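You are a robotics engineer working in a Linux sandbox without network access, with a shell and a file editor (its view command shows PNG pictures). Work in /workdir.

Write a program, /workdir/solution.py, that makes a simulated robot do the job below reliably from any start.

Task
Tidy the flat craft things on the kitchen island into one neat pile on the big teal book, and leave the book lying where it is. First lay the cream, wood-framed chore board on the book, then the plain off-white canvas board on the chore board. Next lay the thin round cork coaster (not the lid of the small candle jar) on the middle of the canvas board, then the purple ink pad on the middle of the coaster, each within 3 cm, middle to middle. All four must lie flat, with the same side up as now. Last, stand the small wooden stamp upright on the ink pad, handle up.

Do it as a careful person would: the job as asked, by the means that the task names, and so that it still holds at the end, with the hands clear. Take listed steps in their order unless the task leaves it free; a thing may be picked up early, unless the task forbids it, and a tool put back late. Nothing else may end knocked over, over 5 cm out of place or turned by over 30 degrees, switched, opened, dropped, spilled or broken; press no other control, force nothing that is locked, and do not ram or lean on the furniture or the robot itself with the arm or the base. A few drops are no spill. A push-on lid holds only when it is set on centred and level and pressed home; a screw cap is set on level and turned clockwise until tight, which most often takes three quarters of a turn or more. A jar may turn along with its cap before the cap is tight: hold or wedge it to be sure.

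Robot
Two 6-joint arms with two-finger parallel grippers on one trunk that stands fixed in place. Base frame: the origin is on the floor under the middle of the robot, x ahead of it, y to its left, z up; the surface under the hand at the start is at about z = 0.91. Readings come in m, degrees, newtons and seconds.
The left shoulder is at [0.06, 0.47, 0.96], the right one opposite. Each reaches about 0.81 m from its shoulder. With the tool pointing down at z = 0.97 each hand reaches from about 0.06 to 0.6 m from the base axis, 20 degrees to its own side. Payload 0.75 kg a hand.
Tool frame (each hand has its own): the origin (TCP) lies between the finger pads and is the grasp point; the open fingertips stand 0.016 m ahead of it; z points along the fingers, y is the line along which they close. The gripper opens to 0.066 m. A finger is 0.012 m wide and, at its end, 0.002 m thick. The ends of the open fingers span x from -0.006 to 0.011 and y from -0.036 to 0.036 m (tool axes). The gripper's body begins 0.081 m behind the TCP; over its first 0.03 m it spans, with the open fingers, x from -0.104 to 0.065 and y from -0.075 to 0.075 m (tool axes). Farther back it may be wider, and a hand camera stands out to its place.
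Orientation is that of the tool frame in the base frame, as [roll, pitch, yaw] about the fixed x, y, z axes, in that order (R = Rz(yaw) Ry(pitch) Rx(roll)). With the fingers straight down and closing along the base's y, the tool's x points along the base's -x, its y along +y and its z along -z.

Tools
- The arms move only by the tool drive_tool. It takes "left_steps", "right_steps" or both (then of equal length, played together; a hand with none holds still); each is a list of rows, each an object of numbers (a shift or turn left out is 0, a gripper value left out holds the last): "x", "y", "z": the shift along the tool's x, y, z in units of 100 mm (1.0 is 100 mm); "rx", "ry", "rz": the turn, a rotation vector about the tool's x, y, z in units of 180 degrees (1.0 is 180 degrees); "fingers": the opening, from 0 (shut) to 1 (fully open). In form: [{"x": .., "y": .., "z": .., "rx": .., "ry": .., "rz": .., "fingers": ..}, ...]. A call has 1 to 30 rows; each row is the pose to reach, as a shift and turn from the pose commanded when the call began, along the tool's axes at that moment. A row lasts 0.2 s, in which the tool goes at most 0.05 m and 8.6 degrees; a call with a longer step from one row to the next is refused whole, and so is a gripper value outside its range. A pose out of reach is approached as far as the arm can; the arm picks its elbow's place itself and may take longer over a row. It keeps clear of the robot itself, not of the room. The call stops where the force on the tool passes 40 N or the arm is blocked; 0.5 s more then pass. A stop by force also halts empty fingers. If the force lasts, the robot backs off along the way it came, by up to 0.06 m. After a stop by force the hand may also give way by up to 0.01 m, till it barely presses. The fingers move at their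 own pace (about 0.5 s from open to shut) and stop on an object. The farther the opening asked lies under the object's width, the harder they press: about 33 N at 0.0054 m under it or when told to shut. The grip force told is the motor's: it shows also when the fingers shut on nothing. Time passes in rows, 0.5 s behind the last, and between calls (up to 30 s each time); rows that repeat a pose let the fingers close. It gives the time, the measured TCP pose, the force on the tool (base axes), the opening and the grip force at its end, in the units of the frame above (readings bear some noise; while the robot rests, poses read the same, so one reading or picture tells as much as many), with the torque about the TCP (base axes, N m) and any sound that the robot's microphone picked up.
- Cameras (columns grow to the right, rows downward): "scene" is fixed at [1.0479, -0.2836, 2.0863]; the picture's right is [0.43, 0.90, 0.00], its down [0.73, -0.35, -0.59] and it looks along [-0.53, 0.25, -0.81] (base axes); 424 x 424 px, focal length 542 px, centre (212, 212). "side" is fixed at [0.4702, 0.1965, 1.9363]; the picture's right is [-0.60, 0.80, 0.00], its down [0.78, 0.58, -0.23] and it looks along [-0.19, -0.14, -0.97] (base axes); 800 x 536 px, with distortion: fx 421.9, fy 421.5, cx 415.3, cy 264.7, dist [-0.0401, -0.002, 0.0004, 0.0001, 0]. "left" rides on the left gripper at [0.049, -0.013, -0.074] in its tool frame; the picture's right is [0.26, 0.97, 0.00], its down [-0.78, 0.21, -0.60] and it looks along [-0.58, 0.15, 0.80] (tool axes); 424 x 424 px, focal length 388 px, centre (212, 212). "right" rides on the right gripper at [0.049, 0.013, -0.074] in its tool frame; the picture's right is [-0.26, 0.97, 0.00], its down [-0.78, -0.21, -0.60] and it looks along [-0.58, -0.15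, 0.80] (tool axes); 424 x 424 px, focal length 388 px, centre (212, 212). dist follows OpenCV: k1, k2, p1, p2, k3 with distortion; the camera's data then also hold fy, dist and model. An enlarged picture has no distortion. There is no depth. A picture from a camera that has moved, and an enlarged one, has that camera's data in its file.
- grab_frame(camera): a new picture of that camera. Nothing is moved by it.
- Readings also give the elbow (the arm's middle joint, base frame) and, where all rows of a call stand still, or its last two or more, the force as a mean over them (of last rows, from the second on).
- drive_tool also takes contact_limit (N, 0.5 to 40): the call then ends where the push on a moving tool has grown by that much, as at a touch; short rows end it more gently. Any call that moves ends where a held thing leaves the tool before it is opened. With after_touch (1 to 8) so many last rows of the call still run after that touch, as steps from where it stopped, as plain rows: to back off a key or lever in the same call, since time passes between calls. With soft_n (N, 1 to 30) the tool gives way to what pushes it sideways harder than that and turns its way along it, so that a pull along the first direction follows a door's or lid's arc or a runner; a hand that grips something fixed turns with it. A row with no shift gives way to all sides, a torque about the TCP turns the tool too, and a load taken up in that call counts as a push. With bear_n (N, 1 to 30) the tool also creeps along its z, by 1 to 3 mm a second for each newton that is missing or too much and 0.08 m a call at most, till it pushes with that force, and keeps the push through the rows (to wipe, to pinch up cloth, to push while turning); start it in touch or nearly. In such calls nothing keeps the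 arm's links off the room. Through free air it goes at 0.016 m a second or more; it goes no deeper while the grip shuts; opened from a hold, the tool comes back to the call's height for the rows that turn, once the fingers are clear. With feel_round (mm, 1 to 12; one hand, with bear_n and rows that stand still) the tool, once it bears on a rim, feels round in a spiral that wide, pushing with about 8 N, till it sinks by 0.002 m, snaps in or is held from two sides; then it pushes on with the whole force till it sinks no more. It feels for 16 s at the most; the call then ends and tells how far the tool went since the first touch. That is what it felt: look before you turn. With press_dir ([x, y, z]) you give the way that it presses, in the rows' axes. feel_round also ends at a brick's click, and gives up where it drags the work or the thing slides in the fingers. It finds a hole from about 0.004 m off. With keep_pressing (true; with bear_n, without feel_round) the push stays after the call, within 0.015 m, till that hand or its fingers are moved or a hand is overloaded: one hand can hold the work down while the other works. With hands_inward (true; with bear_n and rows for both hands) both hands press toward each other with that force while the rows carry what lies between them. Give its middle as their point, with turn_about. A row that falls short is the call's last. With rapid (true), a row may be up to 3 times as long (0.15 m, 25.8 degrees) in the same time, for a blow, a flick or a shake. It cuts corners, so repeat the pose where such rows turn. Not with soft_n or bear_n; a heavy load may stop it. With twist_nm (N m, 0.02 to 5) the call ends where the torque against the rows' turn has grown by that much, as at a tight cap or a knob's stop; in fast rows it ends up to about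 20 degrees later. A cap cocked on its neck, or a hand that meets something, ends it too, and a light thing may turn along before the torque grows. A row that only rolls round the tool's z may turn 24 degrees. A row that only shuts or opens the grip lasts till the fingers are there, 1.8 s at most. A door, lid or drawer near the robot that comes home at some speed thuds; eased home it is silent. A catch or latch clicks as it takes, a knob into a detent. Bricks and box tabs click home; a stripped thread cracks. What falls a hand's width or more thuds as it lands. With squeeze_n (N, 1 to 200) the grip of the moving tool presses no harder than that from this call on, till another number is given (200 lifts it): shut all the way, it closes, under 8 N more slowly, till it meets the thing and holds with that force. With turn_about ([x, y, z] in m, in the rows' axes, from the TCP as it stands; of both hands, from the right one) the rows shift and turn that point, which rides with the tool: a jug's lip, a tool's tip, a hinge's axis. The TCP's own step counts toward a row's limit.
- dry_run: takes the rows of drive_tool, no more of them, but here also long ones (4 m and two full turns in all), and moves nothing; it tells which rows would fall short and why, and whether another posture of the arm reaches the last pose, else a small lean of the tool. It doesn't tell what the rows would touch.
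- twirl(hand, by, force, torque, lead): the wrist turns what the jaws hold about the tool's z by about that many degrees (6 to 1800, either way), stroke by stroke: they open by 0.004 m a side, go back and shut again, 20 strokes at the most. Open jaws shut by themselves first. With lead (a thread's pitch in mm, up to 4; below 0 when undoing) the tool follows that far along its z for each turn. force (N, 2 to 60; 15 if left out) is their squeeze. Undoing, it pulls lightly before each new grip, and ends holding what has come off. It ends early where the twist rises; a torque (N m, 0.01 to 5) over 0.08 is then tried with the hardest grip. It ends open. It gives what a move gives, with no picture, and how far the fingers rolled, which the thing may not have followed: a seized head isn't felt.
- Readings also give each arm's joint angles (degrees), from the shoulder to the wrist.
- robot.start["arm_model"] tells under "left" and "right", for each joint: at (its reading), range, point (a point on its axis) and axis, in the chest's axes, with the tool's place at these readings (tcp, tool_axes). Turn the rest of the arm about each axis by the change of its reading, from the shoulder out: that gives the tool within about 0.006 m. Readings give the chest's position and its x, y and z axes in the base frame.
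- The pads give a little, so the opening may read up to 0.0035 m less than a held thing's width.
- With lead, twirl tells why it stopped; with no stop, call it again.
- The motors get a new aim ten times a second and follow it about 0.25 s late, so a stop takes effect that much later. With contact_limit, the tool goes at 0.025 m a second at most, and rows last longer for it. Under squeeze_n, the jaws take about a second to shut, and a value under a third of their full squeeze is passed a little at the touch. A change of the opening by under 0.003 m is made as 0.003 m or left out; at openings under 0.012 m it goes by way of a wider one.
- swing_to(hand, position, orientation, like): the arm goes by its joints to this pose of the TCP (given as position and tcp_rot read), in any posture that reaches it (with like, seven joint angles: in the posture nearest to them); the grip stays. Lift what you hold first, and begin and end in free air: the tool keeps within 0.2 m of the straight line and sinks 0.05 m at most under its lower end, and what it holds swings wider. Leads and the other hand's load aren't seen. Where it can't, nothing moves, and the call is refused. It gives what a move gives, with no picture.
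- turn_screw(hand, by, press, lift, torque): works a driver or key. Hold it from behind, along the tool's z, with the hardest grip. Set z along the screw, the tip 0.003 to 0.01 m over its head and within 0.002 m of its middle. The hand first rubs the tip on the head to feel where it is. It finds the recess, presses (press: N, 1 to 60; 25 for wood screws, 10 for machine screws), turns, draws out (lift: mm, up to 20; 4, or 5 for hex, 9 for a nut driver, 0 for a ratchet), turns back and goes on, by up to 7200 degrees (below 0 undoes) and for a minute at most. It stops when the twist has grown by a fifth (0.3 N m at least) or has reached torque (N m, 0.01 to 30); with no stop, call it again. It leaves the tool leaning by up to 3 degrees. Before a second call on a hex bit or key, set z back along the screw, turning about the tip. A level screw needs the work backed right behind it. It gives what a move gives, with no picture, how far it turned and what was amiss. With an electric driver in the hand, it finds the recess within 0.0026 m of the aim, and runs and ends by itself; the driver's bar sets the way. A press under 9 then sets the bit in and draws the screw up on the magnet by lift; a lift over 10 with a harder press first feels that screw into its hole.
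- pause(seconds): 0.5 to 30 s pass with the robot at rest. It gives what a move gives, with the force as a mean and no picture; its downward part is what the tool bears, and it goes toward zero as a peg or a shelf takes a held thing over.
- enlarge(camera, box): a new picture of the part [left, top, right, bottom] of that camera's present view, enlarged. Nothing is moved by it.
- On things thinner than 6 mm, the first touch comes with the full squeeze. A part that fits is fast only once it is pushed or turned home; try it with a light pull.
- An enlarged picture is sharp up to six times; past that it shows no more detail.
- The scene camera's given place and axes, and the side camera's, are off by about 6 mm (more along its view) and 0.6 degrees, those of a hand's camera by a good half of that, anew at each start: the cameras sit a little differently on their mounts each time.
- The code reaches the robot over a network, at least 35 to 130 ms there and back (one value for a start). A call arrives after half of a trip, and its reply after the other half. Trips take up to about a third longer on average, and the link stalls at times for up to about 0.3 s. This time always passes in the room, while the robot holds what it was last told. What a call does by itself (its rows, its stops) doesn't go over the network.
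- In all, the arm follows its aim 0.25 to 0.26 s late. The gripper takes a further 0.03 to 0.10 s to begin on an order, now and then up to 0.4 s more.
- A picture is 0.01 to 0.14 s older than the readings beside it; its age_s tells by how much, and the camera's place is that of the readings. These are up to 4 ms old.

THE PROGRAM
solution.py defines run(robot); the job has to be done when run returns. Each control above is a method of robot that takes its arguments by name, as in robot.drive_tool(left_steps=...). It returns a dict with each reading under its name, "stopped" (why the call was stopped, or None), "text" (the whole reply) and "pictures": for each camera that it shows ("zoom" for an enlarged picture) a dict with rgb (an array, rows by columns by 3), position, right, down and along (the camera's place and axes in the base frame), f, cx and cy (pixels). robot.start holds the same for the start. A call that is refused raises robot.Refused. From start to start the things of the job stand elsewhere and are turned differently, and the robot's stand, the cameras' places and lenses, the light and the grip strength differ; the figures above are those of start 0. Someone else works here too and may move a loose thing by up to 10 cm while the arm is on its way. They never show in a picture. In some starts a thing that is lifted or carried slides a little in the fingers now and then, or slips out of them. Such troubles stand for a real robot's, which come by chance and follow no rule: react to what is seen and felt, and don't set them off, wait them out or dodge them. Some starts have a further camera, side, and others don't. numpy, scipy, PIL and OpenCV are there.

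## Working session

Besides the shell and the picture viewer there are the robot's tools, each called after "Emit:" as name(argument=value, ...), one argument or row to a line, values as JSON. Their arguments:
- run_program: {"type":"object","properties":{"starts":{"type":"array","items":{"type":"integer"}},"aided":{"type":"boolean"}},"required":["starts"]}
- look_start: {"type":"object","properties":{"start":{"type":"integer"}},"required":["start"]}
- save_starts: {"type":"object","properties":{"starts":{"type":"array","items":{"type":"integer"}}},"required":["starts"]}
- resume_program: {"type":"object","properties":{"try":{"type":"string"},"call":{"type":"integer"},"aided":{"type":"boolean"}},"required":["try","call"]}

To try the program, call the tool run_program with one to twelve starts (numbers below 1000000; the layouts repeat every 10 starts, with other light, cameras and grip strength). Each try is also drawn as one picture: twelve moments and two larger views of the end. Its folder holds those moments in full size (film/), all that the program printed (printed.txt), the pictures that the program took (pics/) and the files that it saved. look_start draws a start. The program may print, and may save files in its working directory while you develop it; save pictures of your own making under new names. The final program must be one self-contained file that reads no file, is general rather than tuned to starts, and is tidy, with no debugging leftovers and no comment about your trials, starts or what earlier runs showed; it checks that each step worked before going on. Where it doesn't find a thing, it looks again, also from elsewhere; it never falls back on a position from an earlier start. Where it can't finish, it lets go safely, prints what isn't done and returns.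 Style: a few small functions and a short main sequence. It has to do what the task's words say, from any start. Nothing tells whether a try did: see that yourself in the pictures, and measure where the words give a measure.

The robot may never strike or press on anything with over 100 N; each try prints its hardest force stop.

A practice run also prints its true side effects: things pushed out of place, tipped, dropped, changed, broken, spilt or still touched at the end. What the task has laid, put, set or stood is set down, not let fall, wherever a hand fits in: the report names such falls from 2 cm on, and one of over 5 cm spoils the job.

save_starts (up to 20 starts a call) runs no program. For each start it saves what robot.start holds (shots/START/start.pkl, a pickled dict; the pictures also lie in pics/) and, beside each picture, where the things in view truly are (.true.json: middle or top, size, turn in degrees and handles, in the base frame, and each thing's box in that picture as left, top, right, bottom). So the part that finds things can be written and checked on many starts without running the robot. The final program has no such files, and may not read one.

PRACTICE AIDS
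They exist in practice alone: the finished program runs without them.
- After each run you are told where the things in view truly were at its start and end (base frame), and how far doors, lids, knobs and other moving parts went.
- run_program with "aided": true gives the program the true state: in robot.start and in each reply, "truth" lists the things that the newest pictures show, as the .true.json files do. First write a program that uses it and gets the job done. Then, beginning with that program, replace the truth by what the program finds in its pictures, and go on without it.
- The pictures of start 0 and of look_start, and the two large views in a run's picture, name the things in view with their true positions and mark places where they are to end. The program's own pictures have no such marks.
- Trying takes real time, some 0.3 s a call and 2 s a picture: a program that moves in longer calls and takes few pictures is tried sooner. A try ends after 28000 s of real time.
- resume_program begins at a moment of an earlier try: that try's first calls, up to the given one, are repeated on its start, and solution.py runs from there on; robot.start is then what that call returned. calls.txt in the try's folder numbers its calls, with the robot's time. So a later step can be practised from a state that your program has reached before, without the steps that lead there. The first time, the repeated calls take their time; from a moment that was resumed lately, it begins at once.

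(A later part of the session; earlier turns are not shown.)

```bash
cd /workdir; cat dev/p1_core.py dev/p2_calib.py
```

```text
import heapq
import itertools
import math
from contextlib import suppress
from functools import partial

import cv2
import numpy as np
from scipy.optimize import least_squares, linprog
from scipy.spatial.transform import Rotation

TOP = 0.91              # height of the island's top
SAFE = 1.05             # a hand above this height passes over all that stands on it
TIP = 0.016             # from the TCP to the fingertips
FINGER = 0.011          # from there to their lower corner
OPEN = 0.066            # the gripper's widest opening
EMPTY = 0.0012          # the opening under which it holds nothing
UP = np.array([0.0, 0.0, 1.0])


class Trouble(Exception):
    """A step could not be done as planned."""


# ---------------------------------------------------------------- geometry

def rot_y(a):
    c, s = math.cos(a), math.sin(a)
    return np.array([[c, 0, s], [0, 1, 0], [-s, 0, c]])


def rot_z(a):
    c, s = math.cos(a), math.sin(a)
    return np.array([[c, -s, 0], [s, c, 0], [0, 0, 1]])


def turn(vector):
    return cv2.Rodrigues(np.array(vector, float))[0]


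def turn_of(matrix):
    return Rotation.from_matrix(matrix).as_rotvec()


def pose(position, axes=np.eye(3)):
    out = np.eye(4)
    out[:3, :3], out[:3, 3] = axes, position
    return out


def shifted(frame, by):
    return pose(frame[:3, 3] + by, frame[:3, :3])


def nudged(frame, change):
    """The frame turned about its own origin by change[:3] and shifted by change[3:]."""
    return pose(frame[:3, 3] + change[3:], turn(change[:3]) @ frame[:3, :3])


def apply(frame, points):
    return np.asarray(points) @ frame[:3, :3].T + frame[:3, 3]


def wrap(angle, period=2 * math.pi):
    return (angle + period / 2) % period - period / 2


def heading(angle):
    return np.array([math.cos(angle), math.sin(angle), 0.0])


def tool_axes(yaw, dip, roll=0.0):
    """Fingers along yaw and dip below the level; at roll 0 they close along a level line."""
    return rot_z(yaw) @ rot_y(math.pi / 2 + dip) @ rot_z(roll)


def tip_pose(point, axes):
    """The tool's pose that puts the middle of the fingertips at the point."""
    return pose(point - TIP * axes[:, 2], axes)


def line(start, end, step=0.025):
    """Evenly spaced poses after start, up to and including end."""
    shift, twist = end[:3, 3] - start[:3, 3], turn_of(end[:3, :3] @ start[:3, :3].T)
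    count = max(1, math.ceil(np.linalg.norm(shift) / step), math.ceil(np.linalg.norm(twist) / (4 * step)))
    return [nudged(start, np.r_[twist, shift] * k / count) for k in range(1, count + 1)]


def route(poses, step=0.025):
    return [p for a, b in zip(poses, poses[1:]) for p in line(a, b, step)]


# ---------------------------------------------------------------- arms

def hand_hull(opening):
    """Points all over the hand and wrist, but for the fingers' ends, in the tool frame."""
    half = opening / 2
    blocks = [((-0.012, 0.02), (half, half + 0.016), (-0.02, -0.02)),         # fingers
              ((-0.018, 0.03), (half, half + 0.024), (-0.04, -0.04)),
              ((-0.022, 0.038), (half, half + 0.034), (-0.075, -0.06)),
              ((-0.03, 0.025), (0, 0.075), (-0.12, -0.081)),                  # rail
              ((-0.112, -0.05), (0, 0.025), (-0.135, -0.078)),                # cameras
              ((0.045, 0.065), (0, 0.025), (-0.092, -0.07)),
              ((-0.04, 0.04), (0, 0.04), (-0.24, -0.15))]                     # wrist
    side = np.array([point for block in blocks for point in itertools.product(
        *(np.linspace(low, high, 1 + math.ceil((high - low) / 0.022)) for low, high in block))])
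    return np.r_[side, side * [1, -1, 1]]


class Arm:
    """One arm, steered by the true pose of its tool despite joint offsets, sag and friction."""

    JOINTS = [0, 1, 3, 4, 5, 6]
    UPPER, FORE, HAND = np.array([0.06, 0.0, 0.3]), 0.3, 0.2
    SAG = np.radians([0, 3.0, 1.0, 3.5, 2.6, 0])                # per metre of the hand's lever
    FRICTION = np.radians([0.22, 0.5, 0.58, 0.3, 0.35, 0.24])
    HULL = np.r_[hand_hull(OPEN), [(0, -OPEN / 2, TIP), (0, OPEN / 2, TIP)]]

    def __init__(self, robot, side):
        model = robot.start["arm_model"][side]
        self.robot, self.side = robot, side
        self.inward = -1 if side == "left" else 1
        self.mirror = np.array([self.inward, 1, 1, self.inward, 1, self.inward])
        self.shoulder = np.add(model["point"][1], robot.start["chest position"])
        self.limits = np.radians(model["range"])[self.JOINTS]
        self.offset = np.zeros(6)           # true joint angles less the read ones
        self.mount = np.eye(4)              # the hand camera's true pose in its given one
        self.read(robot.start)
        self.forget_aim()

    def forward(self, q):
        a = q * self.mirror
        upper = rot_z(a[0]) @ rot_y(a[1])
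        fore = upper @ rot_y(a[2])
        axes = fore @ rot_z(a[3]) @ rot_y(a[4]) @ rot_z(a[5])
        return pose(self.shoulder + upper @ self.UPPER + self.FORE * fore[:, 2] + self.HAND * axes[:, 2], axes)

    def postures(self, frame):
        """The joint angles, with the wrist bent either way, that truly reach this pose."""
        x, y, z = frame[:3, 3] - self.HAND * frame[:3, 2] - self.shoulder
        upper, span = math.hypot(*self.UPPER), math.hypot(x, y, z)
        bend = (span ** 2 - upper ** 2 - self.FORE ** 2) / (2 * upper * self.FORE)
        if abs(bend) > 0.95:
            return []
        bend, crook = math.acos(bend), math.atan2(self.UPPER[0], self.UPPER[2])
        lean = math.acos(z / span) - math.atan2(self.FORE * math.sin(bend), upper + self.FORE * math.cos(bend))
        waist = math.atan2(y, x)
        w = (rot_z(waist) @ rot_y(lean + bend)).T @ frame[:3, :3]
        a = np.array([waist, lean - crook, bend + crook,
                      math.atan2(w[1, 2], w[0, 2]), math.acos(np.clip(w[2, 2], -1, 1)), math.atan2(w[2, 1], -w[2, 0])])
        flipped = a * [1, 1, 1, 1, -1, 1] + [0, 0, 0, math.pi, 0, math.pi]
        both = [wrap(b * self.mirror - self.offset) for b in (a, flipped)]
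        return [q for q in both if np.all((q > self.limits[:, 0] + 0.05) & (q < self.limits[:, 1] - 0.05))]

    def track(self, poses, q):
        """The joint angles along the poses, starting near q; None where the arm can't follow."""
        out = []
        for frame in poses:
            near = [p for p in self.postures(frame) if np.abs(p - q).max() < 0.6]
            if not near:
                return None
            q = near[0]
            out.append(q)
        return out

    def true_pose(self, q):
        return self.forward(q + self.offset)

    @property
    def tool(self):
        return self.true_pose(self.q)

    def slack(self, q):
        """How far gravity keeps each joint from its aim, and how much farther friction can."""
        heights = np.array([apply(self.forward(p), (0, 0, -0.1))[2] for p in (q, *(q + 0.01 * np.eye(6)))])
        lever = (heights[0] - heights[1:]) / 0.01
        return self.SAG * lever, self.FRICTION + self.SAG * np.abs(lever) * [0, 0.33, 0, 0, 0, 0]

    def aim_for(self, goal):
        """The command that brings the joints from the last goal to this one."""
        sag, friction = self.slack(goal)
        self.drag = np.clip(self.drag + 4 * (goal - self.goal), -friction, friction)
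        self.goal = goal
        return goal - sag + self.drag

    def forget_aim(self):
        self.goal, self.drag = self.q, np.zeros(6)
        self.aim = self.aim_for(self.q)

    def read(self, reply):
        self.q = np.radians(reply[self.side + "_joint angles"])[self.JOINTS]
        self.width = reply[self.side + "_grip_width"]

    def drive(self, aims, opening=None):
        """Command these joint angles one after the other; opening is one width, or a first and a last."""
        frames = route([self.forward(q) for q in (self.aim, *aims)], 0.036)
        openings = np.linspace(*opening, len(frames)) if np.ndim(opening) else [opening] * len(frames)
        base = self.forward(self.aim)
        for first in range(0, len(frames), 30):
            part = frames[first:first + 30]
            steps = [tool_row(base, frame, width) for frame, width in zip(part, openings[first:])]
            reply = self.robot.drive_tool(**{self.side + "_steps": steps})
            self.read(reply)
            if reply["stopped"]:
                self.forget_aim()
                raise Trouble(f"the {self.side} arm was stopped: {reply['stopped']}")
            base = part[-1]
        self.aim = aims[-1]

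    def move(self, *poses, step=0.025, opening=None):
        """Take the tool through the poses along straight lines."""
        goals = self.track(route([self.true_pose(self.goal), *poses], step), self.goal)
        if goals is None:
            raise Trouble(f"the {self.side} arm can't follow its path")
        self.drive([self.aim_for(goal) for goal in goals], opening)

    def settle(self, within=0.0015, tries=4):
        """Work off what friction and sag have left of the last move."""
        for _ in range(tries):
            if np.linalg.norm((self.tool - self.true_pose(self.goal))[:3, 3]) < within:
                return
            (sag, friction), miss = self.slack(self.goal), self.goal - self.q
            way, off = np.sign(miss), np.abs(miss) > 0.0015
            drag = way * np.maximum(way * (self.aim + sag - self.q), 0.7 * friction)
            self.drag = np.where(off, drag, self.drag)
            self.drive([np.where(off, self.goal - sag + drag, self.aim)] * 2)

    def grip(self, opening):
        self.drive([self.aim] * 2, opening)

    def lowest(self, q):
        return apply(self.true_pose(q), self.HULL)[:, 2].min()

    def raised(self, q, height):
        """The joint angles with the shoulder leant back until the whole hand is above that height."""
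        while self.lowest(q) < height and q[1] > self.limits[1, 0] + 0.2:
            q = q - [0, 0.02, 0, 0, 0, 0]
        return q

    def lean(self, q, opening=None):
        """Turn the shoulder alone, to these joint angles."""
        if abs(q[1] - self.goal[1]) > 0.001 or opening is not None:
            self.drive([self.aim_for(p) for p in np.linspace(self.goal, q, 2 + int(abs(q[1] - self.goal[1]) / 0.05))[1:]], opening)

    def swing(self, q):
        """Go to these joint angles by the joints, in stages where that is refused."""
        before = self.goal, self.drag
        aim = self.aim_for(q)
        frame = self.forward(aim)
        try:
            self.read(self.robot.swing_to(
                hand=self.side, position=frame[:3, 3].tolist(), like=np.insert(np.degrees(aim), 2, 0).tolist(),
                orientation=Rotation.from_matrix(frame[:3, :3]).as_euler("xyz", degrees=True).tolist()))
            self.aim = aim
        except self.robot.Refused as refusal:
            self.goal, self.drag = before
            if np.abs(q - self.goal).max() < 0.4:
                raise Trouble(f"the {self.side} arm can't swing there: {refusal}") from refusal
            self.swing((q + self.goal) / 2)
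            self.swing(q)

    def travel(self, q, opening=None):
        """Go to these joint angles, passing over everything on the island."""
        if np.abs(q - self.goal).max() > 0.001:
            for height in np.arange(SAFE + 0.005, SAFE + 0.3, 0.02):
                start, end = self.raised(self.goal, height), self.raised(q, height)
                if min(map(self.lowest, np.linspace(start, end, 15))) > SAFE:
                    break
            self.lean(start)
            self.swing(end)
        self.lean(q, opening)

    def park(self):
        """Go up and aside, out of the cameras' and the other arm's way."""
        self.travel(self.postures(pose([0.25, -0.5 * self.inward, 1.17], tool_axes(0, math.pi / 2)))[0])


def tool_row(base, frame, opening):
    step = np.linalg.inv(base) @ frame
    row = dict(zip(("x", "y", "z", "rx", "ry", "rz"), np.r_[step[:3, 3] * 10, turn_of(step[:3, :3]) / math.pi].tolist()))
    return row if opening is None else dict(row, fingers=float(opening / OPEN))


# ---------------------------------------------------------------- cameras

class View:
    """A picture and the pose of the camera that took it."""

    def __init__(self, picture, mount=np.eye(4), granite=None):
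        axes = Rotation.from_matrix(np.array([picture[k] for k in ("right", "down", "along")]).T).as_matrix()
        self.given = pose(picture["position"], axes)
        self.frame = self.given @ mount
        self.rgb, self.focal, self.granite = picture["rgb"], picture["f"], granite
        self.centre = np.array([picture["cx"], picture["cy"]])

    def project(self, points, frame=None):
        frame = self.frame if frame is None else frame
        local = (points - frame[:3, 3]) @ frame[:3, :3]
        return self.focal * local[..., :2] / np.maximum(local[..., 2:], 1e-3) + self.centre

    def ground(self, pixels, height, frame=None):
        """Where the rays through the pixels meet the level at this height."""
        frame = self.frame if frame is None else frame
        rays = np.c_[(pixels - self.centre) / self.focal, np.ones(len(pixels))] @ frame[:3, :3].T
        return frame[:3, 3] + rays * (height - frame[2, 3]) / rays[:, 2:]

    def sample(self, image, points):
        """What an image of this view shows at a grid of points; 0 outside the picture."""
        pixels = np.clip(self.project(points) - 0.5, -9, 2000).astype(np.float32)
        return cv2.remap(image.astype(np.float32), pixels, None, cv2.INTER_LINEAR)

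    def tints(self):
        """For each pixel, how much more red than blue and how much more purple than green it is."""
        red, green, blue = np.log(cv2.GaussianBlur(self.rgb.astype(np.float32), (0, 0), 0.8) + 3).transpose(2, 0, 1)
        return np.dstack([red - blue, red + blue - 2 * green])


def level_grid(low, high, height, cell):
    xs, ys = (np.arange(a, b, cell) for a, b in zip(low, high))
    return np.stack(np.broadcast_arrays(xs[:, None], ys[None, :], height), axis=-1)


# ---------------------------------------------------------------- calibration

def speckles(view, things=()):
    """Features of the granite pattern as seen from above: their places and descriptors."""
    cell = 0.001
    grid = level_grid((0.24, -0.45), (0.9, 0.5), TOP, cell)
    grey = view.sample(view.rgb.mean(-1), grid)
    pattern = cv2.GaussianBlur(grey, (0, 0), 1.2) / (cv2.GaussianBlur(grey, (0, 0), 10) + 10)
    usable = np.uint8((grey > 0) & (np.linalg.norm(grid - view.frame[:3, 3], axis=-1) < 3 * (view.frame[2, 3] - TOP)))
    for thing in things:
        cv2.fillConvexPoly(usable, np.int32((thing.outline(0.015) - grid[0, 0])[:, 1::-1] / cell), 0)
    image = np.clip(350 * pattern - 200, 0, 255).astype(np.uint8)
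    keys, descriptors = cv2.SIFT_create(contrastThreshold=0.02).detectAndCompute(image, cv2.erode(usable, np.ones((17, 17))))
    if not keys:
        return np.zeros((0, 3)), np.zeros((0, 128), np.float32)
    return grid[0, 0] + np.array([(key.pt[1] * cell, key.pt[0] * cell, 0) for key in keys]), descriptors


def chart_speckles(views, middles, things):
    """The speckles of the bare granite, each from the view whose middle is nearest."""
    parts = []
    for k, view in enumerate(views):
        places, descriptors = speckles(view, things)
        own = np.linalg.norm(places[:, None] - middles, axis=-1).argmin(axis=1) == k
        parts.append((places[own], descriptors[own]))
    return [np.concatenate(each) for each in zip(*parts)]


def match_speckles(view, chart):
    """Pairs of a place in the chart and the pixel of the view that shows it."""
    (places, descriptors), (seen, described) = chart, speckles(view)
    if min(len(seen), len(places)) < 20:
        return None
    near = (np.linalg.norm(seen[:, None, :2] - places[None, :, :2], axis=-1) < 0.09).astype(np.uint8)
    pairs = np.array([(m[0].queryIdx, m[0].trainIdx) for m in cv2.BFMatcher().knnMatch(described, descriptors, 2, mask=near)
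                      if len(m) == 2 and m[0].distance < 0.8 * m[1].distance])
    if len(pairs) < 20:
        return None
    places, pixels = places[pairs[:, 1]], view.project(seen[pairs[:, 0]])
    good = cv2.findHomography(places[:, :2] * 1000, pixels, cv2.RANSAC, 2.0)[1].ravel() > 0
    if good.sum() < 20:
        return None
    keep = np.flatnonzero(good)[np.linspace(0, good.sum() - 1, min(80, good.sum())).astype(int)]
    return places[keep], pixels[keep]


def calibrate(scene, arms, sightings):
    """Fit joint offsets and camera mounts so that all cameras agree on the granite pattern.

    Returns the scene camera's correction; scene is the view whose given pose made the chart."""
    camera_spread = np.array([0.006, 0.006, 0.006, 0.004, 0.004, 0.007])
    spread = np.r_[camera_spread, np.tile(np.r_[0.02, 0.01, 0.01, 0.05, 0.05, 0.05, 0.7 * camera_spread], len(arms))]
    part = {arm: slice(6 + 12 * k, 18 + 12 * k) for k, arm in enumerate(arms)}

    def misses(x):
        x, out = x * spread, [x]
        for arm, q, view, places, pixels in sightings:
            offset, mount = np.split(x[part[arm]], 2)
            camera = arm.forward(q + offset) @ np.linalg.inv(arm.forward(q)) @ view.given @ nudged(np.eye(4), mount)
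            points = scene.ground(scene.project(places, scene.given), TOP, scene.given @ nudged(np.eye(4), x[:6]))
            out.append(0.2 * (view.project(points, camera) - pixels).ravel())
        return np.concatenate(out)

    x = least_squares(misses, np.zeros(len(spread))).x * spread
    for arm in arms:
        arm.offset, arm.mount = x[part[arm]][:6], nudged(np.eye(4), x[part[arm]][6:])
    return nudged(np.eye(4), x[:6])
```

```bash
cd /workdir; cat dev/p3_things.py dev/p4_see.py
```

```text
# ---------------------------------------------------------------- things

SIZES = {                       # length, width and height
    "book": (0.27, 0.17, 0.028),
    "chore board": (0.2, 0.14, 0.006),
    "canvas board": (0.21, 0.148, 0.004),
    "coaster": (0.096, 0.096, 0.006),
    "ink pad": (0.08, 0.056, 0.012),
    "stamp": (0.044, 0.024, 0.058),
    "candle": (0.068, 0.068, 0.068),
}
PILE = ["book", "chore board", "canvas board", "coaster", "ink pad", "stamp"]
KNOB = 0.0105                   # radius of the ball on the stamp's handle


class Thing:
    """A box or a disc; its frame sits in its middle, with x along its length."""

    def __init__(self, name, frame, size=None):
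        self.name, self.frame = name, frame
        self.half = np.array(SIZES[name] if size is None else size) / 2
        self.round = name in ("coaster", "candle")
        self.rank = PILE.index(name) if name in PILE else -1

    def at(self, frame):
        return Thing(self.name, frame, 2 * self.half)

    @property
    def centre(self):
        return self.frame[:3, 3]

    @property
    def yaw(self):
        return math.atan2(self.frame[1, 0], self.frame[0, 0])

    @property
    def tilt(self):
        return math.acos(min(1, self.frame[2, 2]))

    @property
    def top(self):
        return self.centre[2] + self.half[2]

    def rim(self, per_side=12):
        """Points round the top face and their outward normals, in the thing's own frame."""
        if self.round:
            normals = np.array([heading(a) for a in np.linspace(0, 2 * math.pi, 4 * per_side, endpoint=False)])
            return (normals + UP) * self.half, normals
        normals = np.repeat([heading(k * math.pi / 2) for k in range(4)], per_side, axis=0)
        along = np.cross(UP, normals) * np.tile(np.linspace(-1, 1, per_side), 4)[:, None]
        return (normals + along + UP) * self.half, normals

    def parts(self, depth=None):
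        """Points round each of the thing's convex parts; with a depth, only down to so far under its top."""
        rim = self.rim()[0]
        if self.name != "stamp":
            return [apply(self.frame, np.r_[rim, rim - (depth or 2 * self.half[2]) * UP])]
        ring = np.array([heading(a) for a in np.linspace(0, 2 * math.pi, 16)])
        foot, ball = -self.half[2] * UP, (self.half[2] - KNOB) * UP
        block = np.concatenate([rim * (1, 1, 0) + foot + z * UP for z in (0, 0.014)])
        neck = np.concatenate([0.0055 * ring + end for end in (foot, ball)])
        knob = np.concatenate([ball + KNOB * (math.cos(a) * ring + math.sin(a) * UP) for a in np.linspace(-1.5, 1.5, 9)])
        return [apply(self.frame, part) for part in (block, neck, knob)]

    def outline(self, margin=0.0):
        return apply(self.frame, self.rim()[0] * (self.half + [margin, margin, 0]) / self.half)

    def radius(self, yaw):
        """How far it is from the middle to the rim in this direction."""
        if self.round:
            return self.half[0]
        return 1 / np.max(np.abs(heading(yaw - self.yaw)) / self.half)

    def distances(self, points, axes=3):
        """How far the points are outside the thing, or with axes=2 outside its footprint."""
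        local = np.abs((points - self.centre) @ self.frame[:3, :3])
        if self.round:
            local[..., :2] = np.hypot(local[..., :1], local[..., 1:2])
        return (local - self.half)[..., :axes].max(-1)

    def run(self, point, direction):
        """How far it is from a point in the footprint to the rim, going in this direction."""
        return 0.001 * np.sum(self.distances(point + np.outer(np.arange(0, 0.3, 0.001), direction), 2) < 0)

    def gap(self, other):
        """The room between two things as seen from above."""
        return min(self.distances(other.outline(), 2).min(), other.distances(self.outline(), 2).min())

    def covers(self, other):
        return self.rank > other.rank and self.top > other.top and other.distances(self.centre, 2) < 0

    def lying(self, place, below=()):
        """The thing as it comes to lie at this place, on the island and on the things below."""
        level = rot_z(self.yaw)
        under = np.concatenate([self.rim()[0] * (k, k, 0) for k in np.linspace(0, 1, 12)]) @ level.T
        heights = np.full(len(under), TOP)
        for thing in below:
            heights = np.maximum(heights, thing.top * (thing.distances(under + (*place[:2], thing.top), 2) < -0.004))
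        height, slope = heights[0], np.zeros(2)
        if height < heights.max():
            # It rests on the plane over all these heights that is lowest at its middle.
            plane = linprog([1, 0, 0], -np.c_[np.ones(len(under)), under[:, :2]], -heights, bounds=(None, None)).x
            height, slope = plane[0], np.arctan(plane[1:])
        return self.at(pose([*place[:2], height + self.half[2]], turn([slope[1], -slope[0], 0]) @ level))


def supports(thing, others):
    """Those of the others that come below the thing in the pile."""
    return [other for other in others if 0 <= other.rank < thing.rank]


def apart(a, b):
    """The level distance between two points."""
    return math.dist(a[:2], b[:2])

# ---------------------------------------------------------------- finding things

TINTS = {                       # lowest and highest tints of a thing's rim, against the granite's, and their blur
    "book": ((-1.6, -1.5), (-0.35, -0.35), 0.1),
    "chore board": ((0.15, -0.25), (0.75, 0.15), 0.06),
    "canvas board": ((-0.25, -0.04), (-0.055, 0.1), 0.025),
    "coaster": ((0.26, -0.25), (0.9, 0.15), 0.08),
    "ink pad": ((-1.0, 0.35), (-0.05, 1.9), 0.08),
    "stamp": ((0.21, -0.22), (0.8, 0.15), 0.06),
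    "candle": ((0.3, -0.25), (1.0, 0.2), 0.08),
}
COLOURED = {"book": 0.003, "candle": 0.02}      # how far down from the top that colour goes, if not all the way
WOODEN = {"chore board", "coaster", "stamp", "candle"}
BEVEL = 0.006                   # how far the island's rounded front stands out beyond the edge that shows


def ramp(values, low, high):
    return np.clip((values - low) / (high - low), 0, 1)


def granite_tint(views):
    """The most common tint on the island in these views of one camera."""
    grid = level_grid((0.33, -0.35), (0.8, 0.35), TOP, 0.005)
    tints = np.concatenate([view.sample(view.tints(), grid).reshape(-1, 2) for view in views])
    return np.median(tints[tints[:, 0] != 0], axis=0)


def likeness(view, thing, others):
    """For each pixel, 1 if it has the colour of the thing's rim, -1 if not, and 0 where there is no telling."""
    tints, (low, high, soft) = view.tints() - view.granite, TINTS[thing.name]
    like = ramp(np.minimum(tints - low, high - tints).min(-1), -soft, soft)
    light = cv2.GaussianBlur(view.rgb.max(-1).astype(np.float32), (0, 0), 0.8)
    colourful = np.maximum(tints[..., 0] + 0.1, np.abs(tints[..., 1]))
    known = np.maximum(ramp(light / np.percentile(light, 90), 0.5, 0.7), ramp(colourful, 0.25, 0.35))
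    clear = np.ones(light.shape, np.uint8)
    for other in sorted(others, key=lambda other: other.top):
        misleads = other.covers(thing) or {other.name, thing.name} <= WOODEN
        corners = np.r_[other.outline(0.004), other.outline(0.004) - 2 * other.half[2] * UP]
        cv2.fillConvexPoly(clear, cv2.convexHull(np.int32(view.project(corners))), int(not misleads))
        if (thing.name, other.name) == ("canvas board", "chore board"):      # cream inside its frame
            cv2.fillConvexPoly(clear, cv2.convexHull(np.int32(view.project(other.outline(-0.012)))), 0)
    return clear * known * (2 * like - 1)


def shadow(view, parts, grid):
    """Which cells of a level grid a thing's parts cover as the camera sees them."""
    mask, cell = np.zeros(grid.shape[:2], np.uint8), grid[1, 0, 0] - grid[0, 0, 0]
    for part in parts:
        cells = (view.ground(view.project(part), grid[0, 0, 2]) - grid[0, 0])[:, 1::-1] / cell
        cv2.fillConvexPoly(mask, cv2.convexHull(np.int32(np.clip(16 * cells, -1e5, 1e5))), 1, shift=4)
    return mask.astype(np.float32)


def band(mask):
    """Weights for the cells just inside the mask's outline; they add up to 1."""
    weights = np.maximum(cv2.GaussianBlur(mask, (0, 0), 1) - cv2.GaussianBlur(mask, (0, 0), 3), 0)
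    return weights / (weights.sum() + 1e-6)


def match(view, image, guess, reach, turns, cell):
    """The best fit of the thing's outline to the image, within reach of the guess and over these turns.

    Its score is the lower of how like the thing it is just inside the outline and how unlike just outside."""
    steps = math.ceil(reach / cell)
    span = np.linalg.norm(guess.half) * (2 if guess.half[2] > 0.02 else 1.1) + (8 + steps) * cell
    grid = level_grid(guess.centre[:2] - span, guess.centre[:2] + span, guess.centre[2], cell)
    shifts = (np.indices((2 * steps + 1,) * 2) - steps) * cell
    like, unlike = view.sample(image, grid), view.sample((1 - np.abs(image)) / 2 - image, grid)
    core, doubt, fits = grid[steps:-steps, steps:-steps], 0.06 * ramp(np.hypot(*shifts), 0.003, 0.03), []
    for angle in [0] if guess.round else np.radians(turns):
        thing = guess.at(nudged(guess.frame, np.r_[angle * UP, 0, 0, 0]))
        inside = cv2.matchTemplate(like, band(shadow(view, thing.parts(COLOURED.get(thing.name)), core)), cv2.TM_CCORR)
        outside = cv2.matchTemplate(unlike, band(1 - shadow(view, thing.parts(), core)), cv2.TM_CCORR)
        _, merit, _, (column, row) = cv2.minMaxLoc(inside + np.minimum(outside, 3 * inside) - doubt)
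        fits.append((merit, min(inside[row, column], outside[row, column]), shifted(thing.frame, [*shifts[:, row, column], 0])))
    _, score, frame = max(fits, key=lambda fit: fit[0])
    return score, guess.at(frame)


def locate(view, guess, others, reach=0.11, turn_by=90, held=False):
    """How well the view shows the thing near the guess, and where. A held thing stays in the plane of the guess."""
    image, thing = likeness(view, guess, others), guess
    for reach, turns, cell in ((reach, range(-turn_by, turn_by + 1, 6), 0.003), (0.008, range(-6, 7, 3), 0.002)):
        score, thing = match(view, image, thing, reach, turns, cell)
        thing = in_plane(view, thing, guess) if held else rested(view, thing, others)
    return score, match(view, image, thing, 0.004, range(-3, 4), 0.001)[1]


def in_plane(view, thing, guess):
    """The thing slid along the line of sight into the plane in which the guess lies."""
    sight, normal = thing.centre - view.frame[:3, 3], guess.frame[:3, 2]
    return thing.at(shifted(thing.frame, sight * ((guess.centre - thing.centre) @ normal) / (sight @ normal)))


def rested(view, thing, others):
    """The thing slid along the line of sight to where it rests on the island or on the pile."""
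    pixel, below = view.project(thing.centre[None]), supports(thing, others)
    heights = {TOP, *(support.top for support in below)}
    for height in sorted(heights, reverse=True):
        lying = thing.lying(view.ground(pixel, height + thing.half[2])[0], below)
        if lying.centre[2] - thing.half[2] > height - 0.001:
            break
    return thing.lying(view.ground(pixel, lying.centre[2])[0], below)


def front_edge(views, things):
    """Slope and intercept of the line x(y) along which the granite ends at the dark gap before the robot."""
    grid = level_grid((0.18, -0.38), (0.42, 0.42), TOP, 0.001)
    rise = 0
    for view in views:
        hidden = (view.sample(np.ones(view.rgb.shape[:2]), grid) < 1) + sum(shadow(view, thing.parts(), grid) for thing in things)
        bare = cv2.dilate(np.float32(hidden), np.ones((9, 9))) == 0
        rise = rise + bare * np.gradient(view.sample(view.rgb @ [1, 0, -0.8], grid), axis=0)
    fits = []
    for slope in np.arange(-0.03, 0.031, 0.003):
        sheared = cv2.warpAffine(rise, np.array([[1, 0, 0], [-slope, 1, -1000 * slope * grid[0, 0, 1]]]), rise.shape[::-1])
        sums = sheared.sum(axis=1)
        fits.append((sums.max(), slope, grid[sums.argmax(), 0, 0] - BEVEL))
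    return max(fits)[1:]
```

```bash
cd /workdir; cat dev/p4b_bench.py dev/p6_act.py
```

```text
class Bench:
    """The robot at the island and what it has seen there."""

    TILES = np.array([(0.45, 0.22, TOP), (0.45, -0.2, TOP), (0.68, 0.15, TOP)])     # middles of the enlarged pictures
    LOOKOUTS = [((0.5, 0.22, 1.08), (-20, 80, 0)), ((0.42, 0.3, 1.1), (-60, 85, 50)),
                ((0.38, 0.25, 1.12), (0, 40, 90)), ((0.48, 0.1, 1.12), (-50, 45, 80))]      # of the left hand
    SURE, LIKELY = 0.2, 0.12        # scores of a thing seen in full, and of one seen in part

    def __init__(self, robot):
        self.robot = robot
        self.arms = [Arm(robot, side) for side in ("left", "right")]
        self.mount = np.eye(4)      # the scene camera's true pose in its given one
        self.granite, self.things, self.front = {}, {}, None
        self.layers = 1             # how many things of the pile are known to be in place

    def edge(self, y):
        """The x of the island's front at this y."""
        return np.polyval(self.front, y)

    def others(self, name):
        return [thing for thing in self.things.values() if thing.name != name]

    def covered(self, thing):
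        return any(other.covers(thing) for other in self.others(thing.name))

    def obstacles(self, name):
        return [Thing("island", pose([self.edge(0) + 0.5, 0, TOP - 0.3]), (1, 2, 0.6)),
                Thing("robot's plate", pose([0, 0, 0.735]), (0.37, 1.2, 0.2)), *self.others(name)]

    def park(self):
        for arm in self.arms:
            arm.park()

    def scene(self):
        return View(self.robot.start["pictures"]["scene"], self.mount)

    def zoom(self, point, radius):
        """An enlarged picture of what the scene camera sees round a point."""
        scene = self.scene()
        size = np.array(scene.rgb.shape[1::-1])
        half = min(size.min() / 2, radius * scene.focal / np.linalg.norm(point - scene.frame[:3, 3]))
        middle = np.clip(scene.project(point), half, size - half)
        reply = self.robot.enlarge(camera="scene", box=np.r_[middle - half, middle + half].tolist())
        return View(reply["pictures"]["zoom"], self.mount, self.granite.get("scene"))

    def tiles(self):
        return [self.zoom(point, 0.24) for point in self.TILES]

    def close_up(self, thing):
        return self.zoom(thing.centre, np.linalg.norm(thing.half) + 0.09)

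    def hand_view(self, arm):
        view = View(self.robot.grab_frame(camera=arm.side)["pictures"][arm.side], arm.mount, self.granite.get(arm.side))
        view.frame = arm.tool @ np.linalg.inv(arm.forward(arm.q)) @ view.frame
        return view

    def lookouts(self, arm):
        """Take the hand round over the island; gives the view and the joint angles at each stop."""
        stops, side = [], -arm.inward
        for (x, y, z), (yaw, dip, roll) in self.LOOKOUTS:
            frame = pose([x, side * y, z], tool_axes(*np.radians([side * yaw, dip, side * roll])))
            arm.travel(min(arm.postures(frame), key=lambda q: np.abs(q - arm.q).sum()))
            arm.read(self.robot.pause(seconds=0.5))
            stops.append((self.hand_view(arm), arm.q))
        arm.park()
        return stops

    def survey(self):
        """Find the things, calibrate the arms and cameras on the granite, and find the island's front edge."""
        self.park()
        self.granite["scene"] = granite_tint([self.zoom(self.TILES.mean(axis=0), 0.42)])
        tiles = self.tiles()
        for name in SIZES:
            self.search(name, tiles)
        chart, sightings = chart_speckles(tiles, self.TILES, self.things.values()), []
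        for arm in self.arms:
            stops = self.lookouts(arm)
            self.granite[arm.side] = granite_tint([view for view, _ in stops])
            found = [(arm, q, view, *pairs) for view, q in stops if (pairs := match_speckles(view, chart))]
            note('speckles', arm.side, [len(each[3]) for each in found])
            if len(found) < 2:
                raise Trouble(f"the {arm.side} hand's camera can't make out the island")
            sightings += found
        self.mount = calibrate(tiles[0], self.arms, sightings)
        self.refresh()
        self.front = front_edge(self.tiles()[:2], self.things.values())
        note_survey(self)

    def check(self, guess, least=SURE):
        """Look closely for a thing near the guess, and keep its place if it shows at least this well."""
        score, thing = locate(self.close_up(guess), guess, self.others(guess.name))
        note_seen('check', score, thing)
        if score > least:
            self.things[thing.name] = thing
        return score > least

    def search(self, name, views):
        """Look for a thing all over these views, and closely at the likeliest places."""
        anywhere = Thing(name, np.eye(4)).lying((0.5, 0.03))
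        fits = sorted((locate(view, anywhere, self.others(name), reach=0.45) for view in views), key=lambda fit: -fit[0])
        return any(self.check(thing) for score, thing in fits if score > self.LIKELY)

    def refresh(self):
        """With the arms parked, look for each thing where it was, and failing that all over the island."""
        self.park()
        for name in reversed(SIZES):
            known = self.things.get(name)
            if known and (self.check(known) or self.covered(known)):
                continue
            if not (self.search(name, self.tiles()) or known and self.check(known, self.LIKELY)):
                self.things.pop(name, None)
        for name in PILE:
            if name in self.things:
                self.things[name] = rested(self.scene(), self.things[name], self.others(name))

    def find(self, name):
        """The thing; the hands' cameras look for what the scene camera hasn't shown."""
        for arm in self.arms:
            if name not in self.things:
                self.search(name, [view for view, _ in self.lookouts(arm)])
        if name not in self.things:
            raise Trouble(f"the {name} is not to be found")
        return self.things[name]

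    def glance(self, guess, arm=None, reach=0.11, held=False):
        """Where a thing is with a hand at it, by the scene camera or this arm's; the guess where it doesn't show."""
        view = self.hand_view(arm) if arm else self.close_up(guess)
        score, thing = locate(view, guess, self.others(guess.name), reach, 18, held)
        note_seen('glance ' + ('hand' if arm else 'scene') + ' held' * held, score, thing, guess)
        return thing if score > (self.LIKELY if apart(thing.centre, guess.centre) < 0.012 else self.SURE) else guess


# ---------------------------------------------------------------- moving things

def withdraw(arm, poses):
    """Take the tool through the poses, going on to the next where it is stopped."""
    for frame in poses:
        with suppress(Trouble):
            arm.move(frame, step=0.012)


def still_there(bench, thing, slack):
    """The thing as seen now, with the hand about to touch it."""
    seen = bench.glance(thing)
    if apart(seen.centre, thing.centre) > slack:
        raise Trouble(f"the {thing.name} has moved")
    return seen


def stroke(bench, slide, thing):
    """With the fingers at the thing, slide it along, and a little farther where it is seen to lag."""
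    arm = slide.arm
    for _ in range(3):
        lead = (arm.true_pose(arm.goal) - slide.tool_on(thing))[:3, 3] * [1, 1, 0]
        if (slide.place[:2] - thing.centre[:2]) @ slide.forward[:2] < 0.002 or np.linalg.norm(lead) > 0.016:
            return
        arm.move(*(slide.tool_on(station, lead) for station in stations(thing, slide.place, slide.below)[1:]))
        note_arm(arm, 'slid')
        thing = bench.things[thing.name] = bench.glance(thing.lying(slide.place, slide.below))


def shove(bench, slide):
    """Set the fingers to the thing, slide it to its place and lift them off."""
    arm = slide.arm
    arm.travel(slide.joints[0], slide.opening)
    thing = still_there(bench, slide.thing, 0.015)
    try:
        arm.move(slide.tool_on(thing, slide.off), step=0.012)
        arm.settle(0.002)
        thing = still_there(bench, thing, 0.007)
        arm.move(slide.tool_on(thing, slide.off * [1, 1, 0]), slide.tool_on(thing), step=0.006)
        note_arm(arm, 'pressed')
        stroke(bench, slide, thing)
    finally:
        withdraw(arm, [shifted(arm.tool, slide.off / 2), shifted(arm.tool, slide.off / 2 + 0.02 * UP)])


def reach(bench, carry):
    """Bring the open fingers round the thing, after a look from above and one from close by."""
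    arm = carry.arm
    for stage, slack in enumerate((0.015, 0.007)):
        arm.move(carry.approach[stage], step=0.012)
        arm.settle(0.002)
        still_there(bench, carry.thing, slack)
    if isinstance(carry, Grasp):
        carry.centre_on(bench.glance(carry.thing, arm, reach=0.006))
    grasp = carry.approach[-1]
    arm.move(shifted(grasp, -0.008 * grasp[:3, 2]), step=0.012)
    arm.settle()
    arm.move(grasp, step=0.006)
    arm.settle(tries=2)
    note_arm(arm, 'at grasp')
    miss = (np.linalg.inv(grasp) @ arm.tool)[:3, 3]
    if miss[2] < -0.0035:
        raise Trouble(f"the fingers don't get round the {carry.thing.name}")
    carry.held = shifted(carry.held, -miss * [1, 0, 1])


def let_go(carry):
    """Open the fingers if they hold anything, and back them out the way they came."""
    if carry.arm.width > EMPTY:
        carry.arm.grip(carry.opening)
    withdraw(carry.arm, carry.approach[1::-1])


def take(bench, carry):
    """Close the fingers on the thing."""
    arm = carry.arm
    arm.travel(carry.joints[0], carry.opening)
    try:
        reach(bench, carry)
        arm.grip(0)
        note_arm(arm, 'gripped')
        if arm.width < EMPTY or abs(arm.width - carry.width) > 0.006:
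            raise Trouble(f"the fingers have missed the {carry.thing.name}")
    except Trouble:
        let_go(carry)
        raise


def check_hover(bench, carry):
    """See that the thing is still held, how it now sits in the fingers, and that its place on the pile is ready."""
    arm, name = carry.arm, carry.thing.name
    if arm.width < EMPTY:
        raise Trouble(f"the {name} has slipped out")
    bench.things[name] = carry.thing.at(arm.tool @ carry.held)
    if carry.exact:
        bench.things[name] = bench.glance(bench.things[name], reach=0.03, held=True)
        carry.held = np.linalg.inv(arm.tool) @ bench.things[name].frame
    still_there(bench, bench.things[PILE[carry.thing.rank - 1]], 0.02)
    if arm.track(route([arm.tool, *carry.release()]), arm.goal) is None:
        raise Trouble(f"the {name} sits too far off in the fingers")


def bring(bench, carry):
    """Carry the thing to just above its place; where that fails, put it back."""
    arm, path = carry.arm, carry.path()
    try:
        arm.move(path[0], step=0.012)
        note_arm(arm, 'lifted')
        arm.move(*path[1:], step=0.02)
        arm.settle()
        note_arm(arm, 'hover')
        check_hover(bench, carry)
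    except Trouble:
        bench.things[carry.thing.name] = carry.thing
        arm.grip(0)
        if arm.width > EMPTY:
            reached = np.argmin([np.linalg.norm((frame - arm.tool)[:3, 3]) for frame in path])
            withdraw(arm, [*path[reached::-1], carry.approach[-1]])
            let_go(carry)
        raise


def set_down(bench, carry):
    """Lower the thing onto the pile, open the fingers and take them away."""
    arm = carry.arm
    landed, freed, *away = carry.release()
    bench.things[carry.thing.name] = carry.thing.at(pose(carry.goal, rot_z(carry.thing.yaw + carry.twist)))
    with suppress(Trouble):
        arm.move(shifted(landed, 0.007 * UP), step=0.008)
        arm.settle()
        arm.move(landed, step=0.006)
        arm.settle(tries=1)
    note_arm(arm, 'landed')
    arm.grip(carry.loose)
    with suppress(Trouble):
        arm.move(freed, step=0.004, opening=(min(OPEN, carry.loose + 0.004), OPEN))
    arm.grip(OPEN)
    withdraw(arm, away)
    note_arm(arm, 'away')


def perform(bench, move):
    note_move(move)
    if isinstance(move, Slide):
        shove(bench, move)
    else:
        take(bench, move)
        bring(bench, move)
        set_down(bench, move)


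# ---------------------------------------------------------------- the job

NEAT, NEAR = 0.014, 0.024       # middle to middle: what is aimed for, and what will do
MOVES = 36                      # the most moves that are made in all


def misplaced(bench, tried):
    """The lowest thing that is not in its place on the pile, and that place; None once the pile stands."""
    for bench.layers, (below, name) in enumerate(zip(PILE, PILE[1:]), 1):
        base, thing = bench.find(below), bench.find(name)
        goal = np.r_[base.centre[:2], base.top + thing.half[2]]
        nudges = sum(earlier.name == name and apart(earlier.centre, goal) < NEAR for earlier in tried)
        if apart(thing.centre, goal) > (NEAR if nudges >= 3 or bench.covered(thing) else NEAT):
            note('STATE', name, thing.centre - goal, round(math.degrees(wrap(thing.yaw - base.yaw, math.pi))))
            return thing, goal
    return None


def build_pile(bench):
    """Move the lowest misplaced thing and look at all again, until the pile stands."""
    tried = []
    while job := misplaced(bench, tried):
        thing, goal = job
        repeats = sum(earlier.name == thing.name and apart(earlier.centre, thing.centre) < 0.006 for earlier in tried)
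        if repeats > 5 or len(tried) == MOVES:
            raise Trouble(f"the {thing.name} can't be brought to its place")
        tried.append(thing)
        try:
            if move := next_move(bench, thing, goal, whim=0.5 * repeats):
                perform(bench, move)
        except Trouble as trouble:
            print(f"Looking again: {trouble}.")
        bench.refresh()


def run(robot):
    bench = Bench(robot)
    try:
        bench.survey()
        build_pile(bench)
        print("The pile stands.")
    except Trouble as trouble:
        print(f"Not finished, as {trouble}. Still to go on the pile: {', '.join(PILE[bench.layers:])}.")
        with suppress(Trouble):
            bench.park()
```

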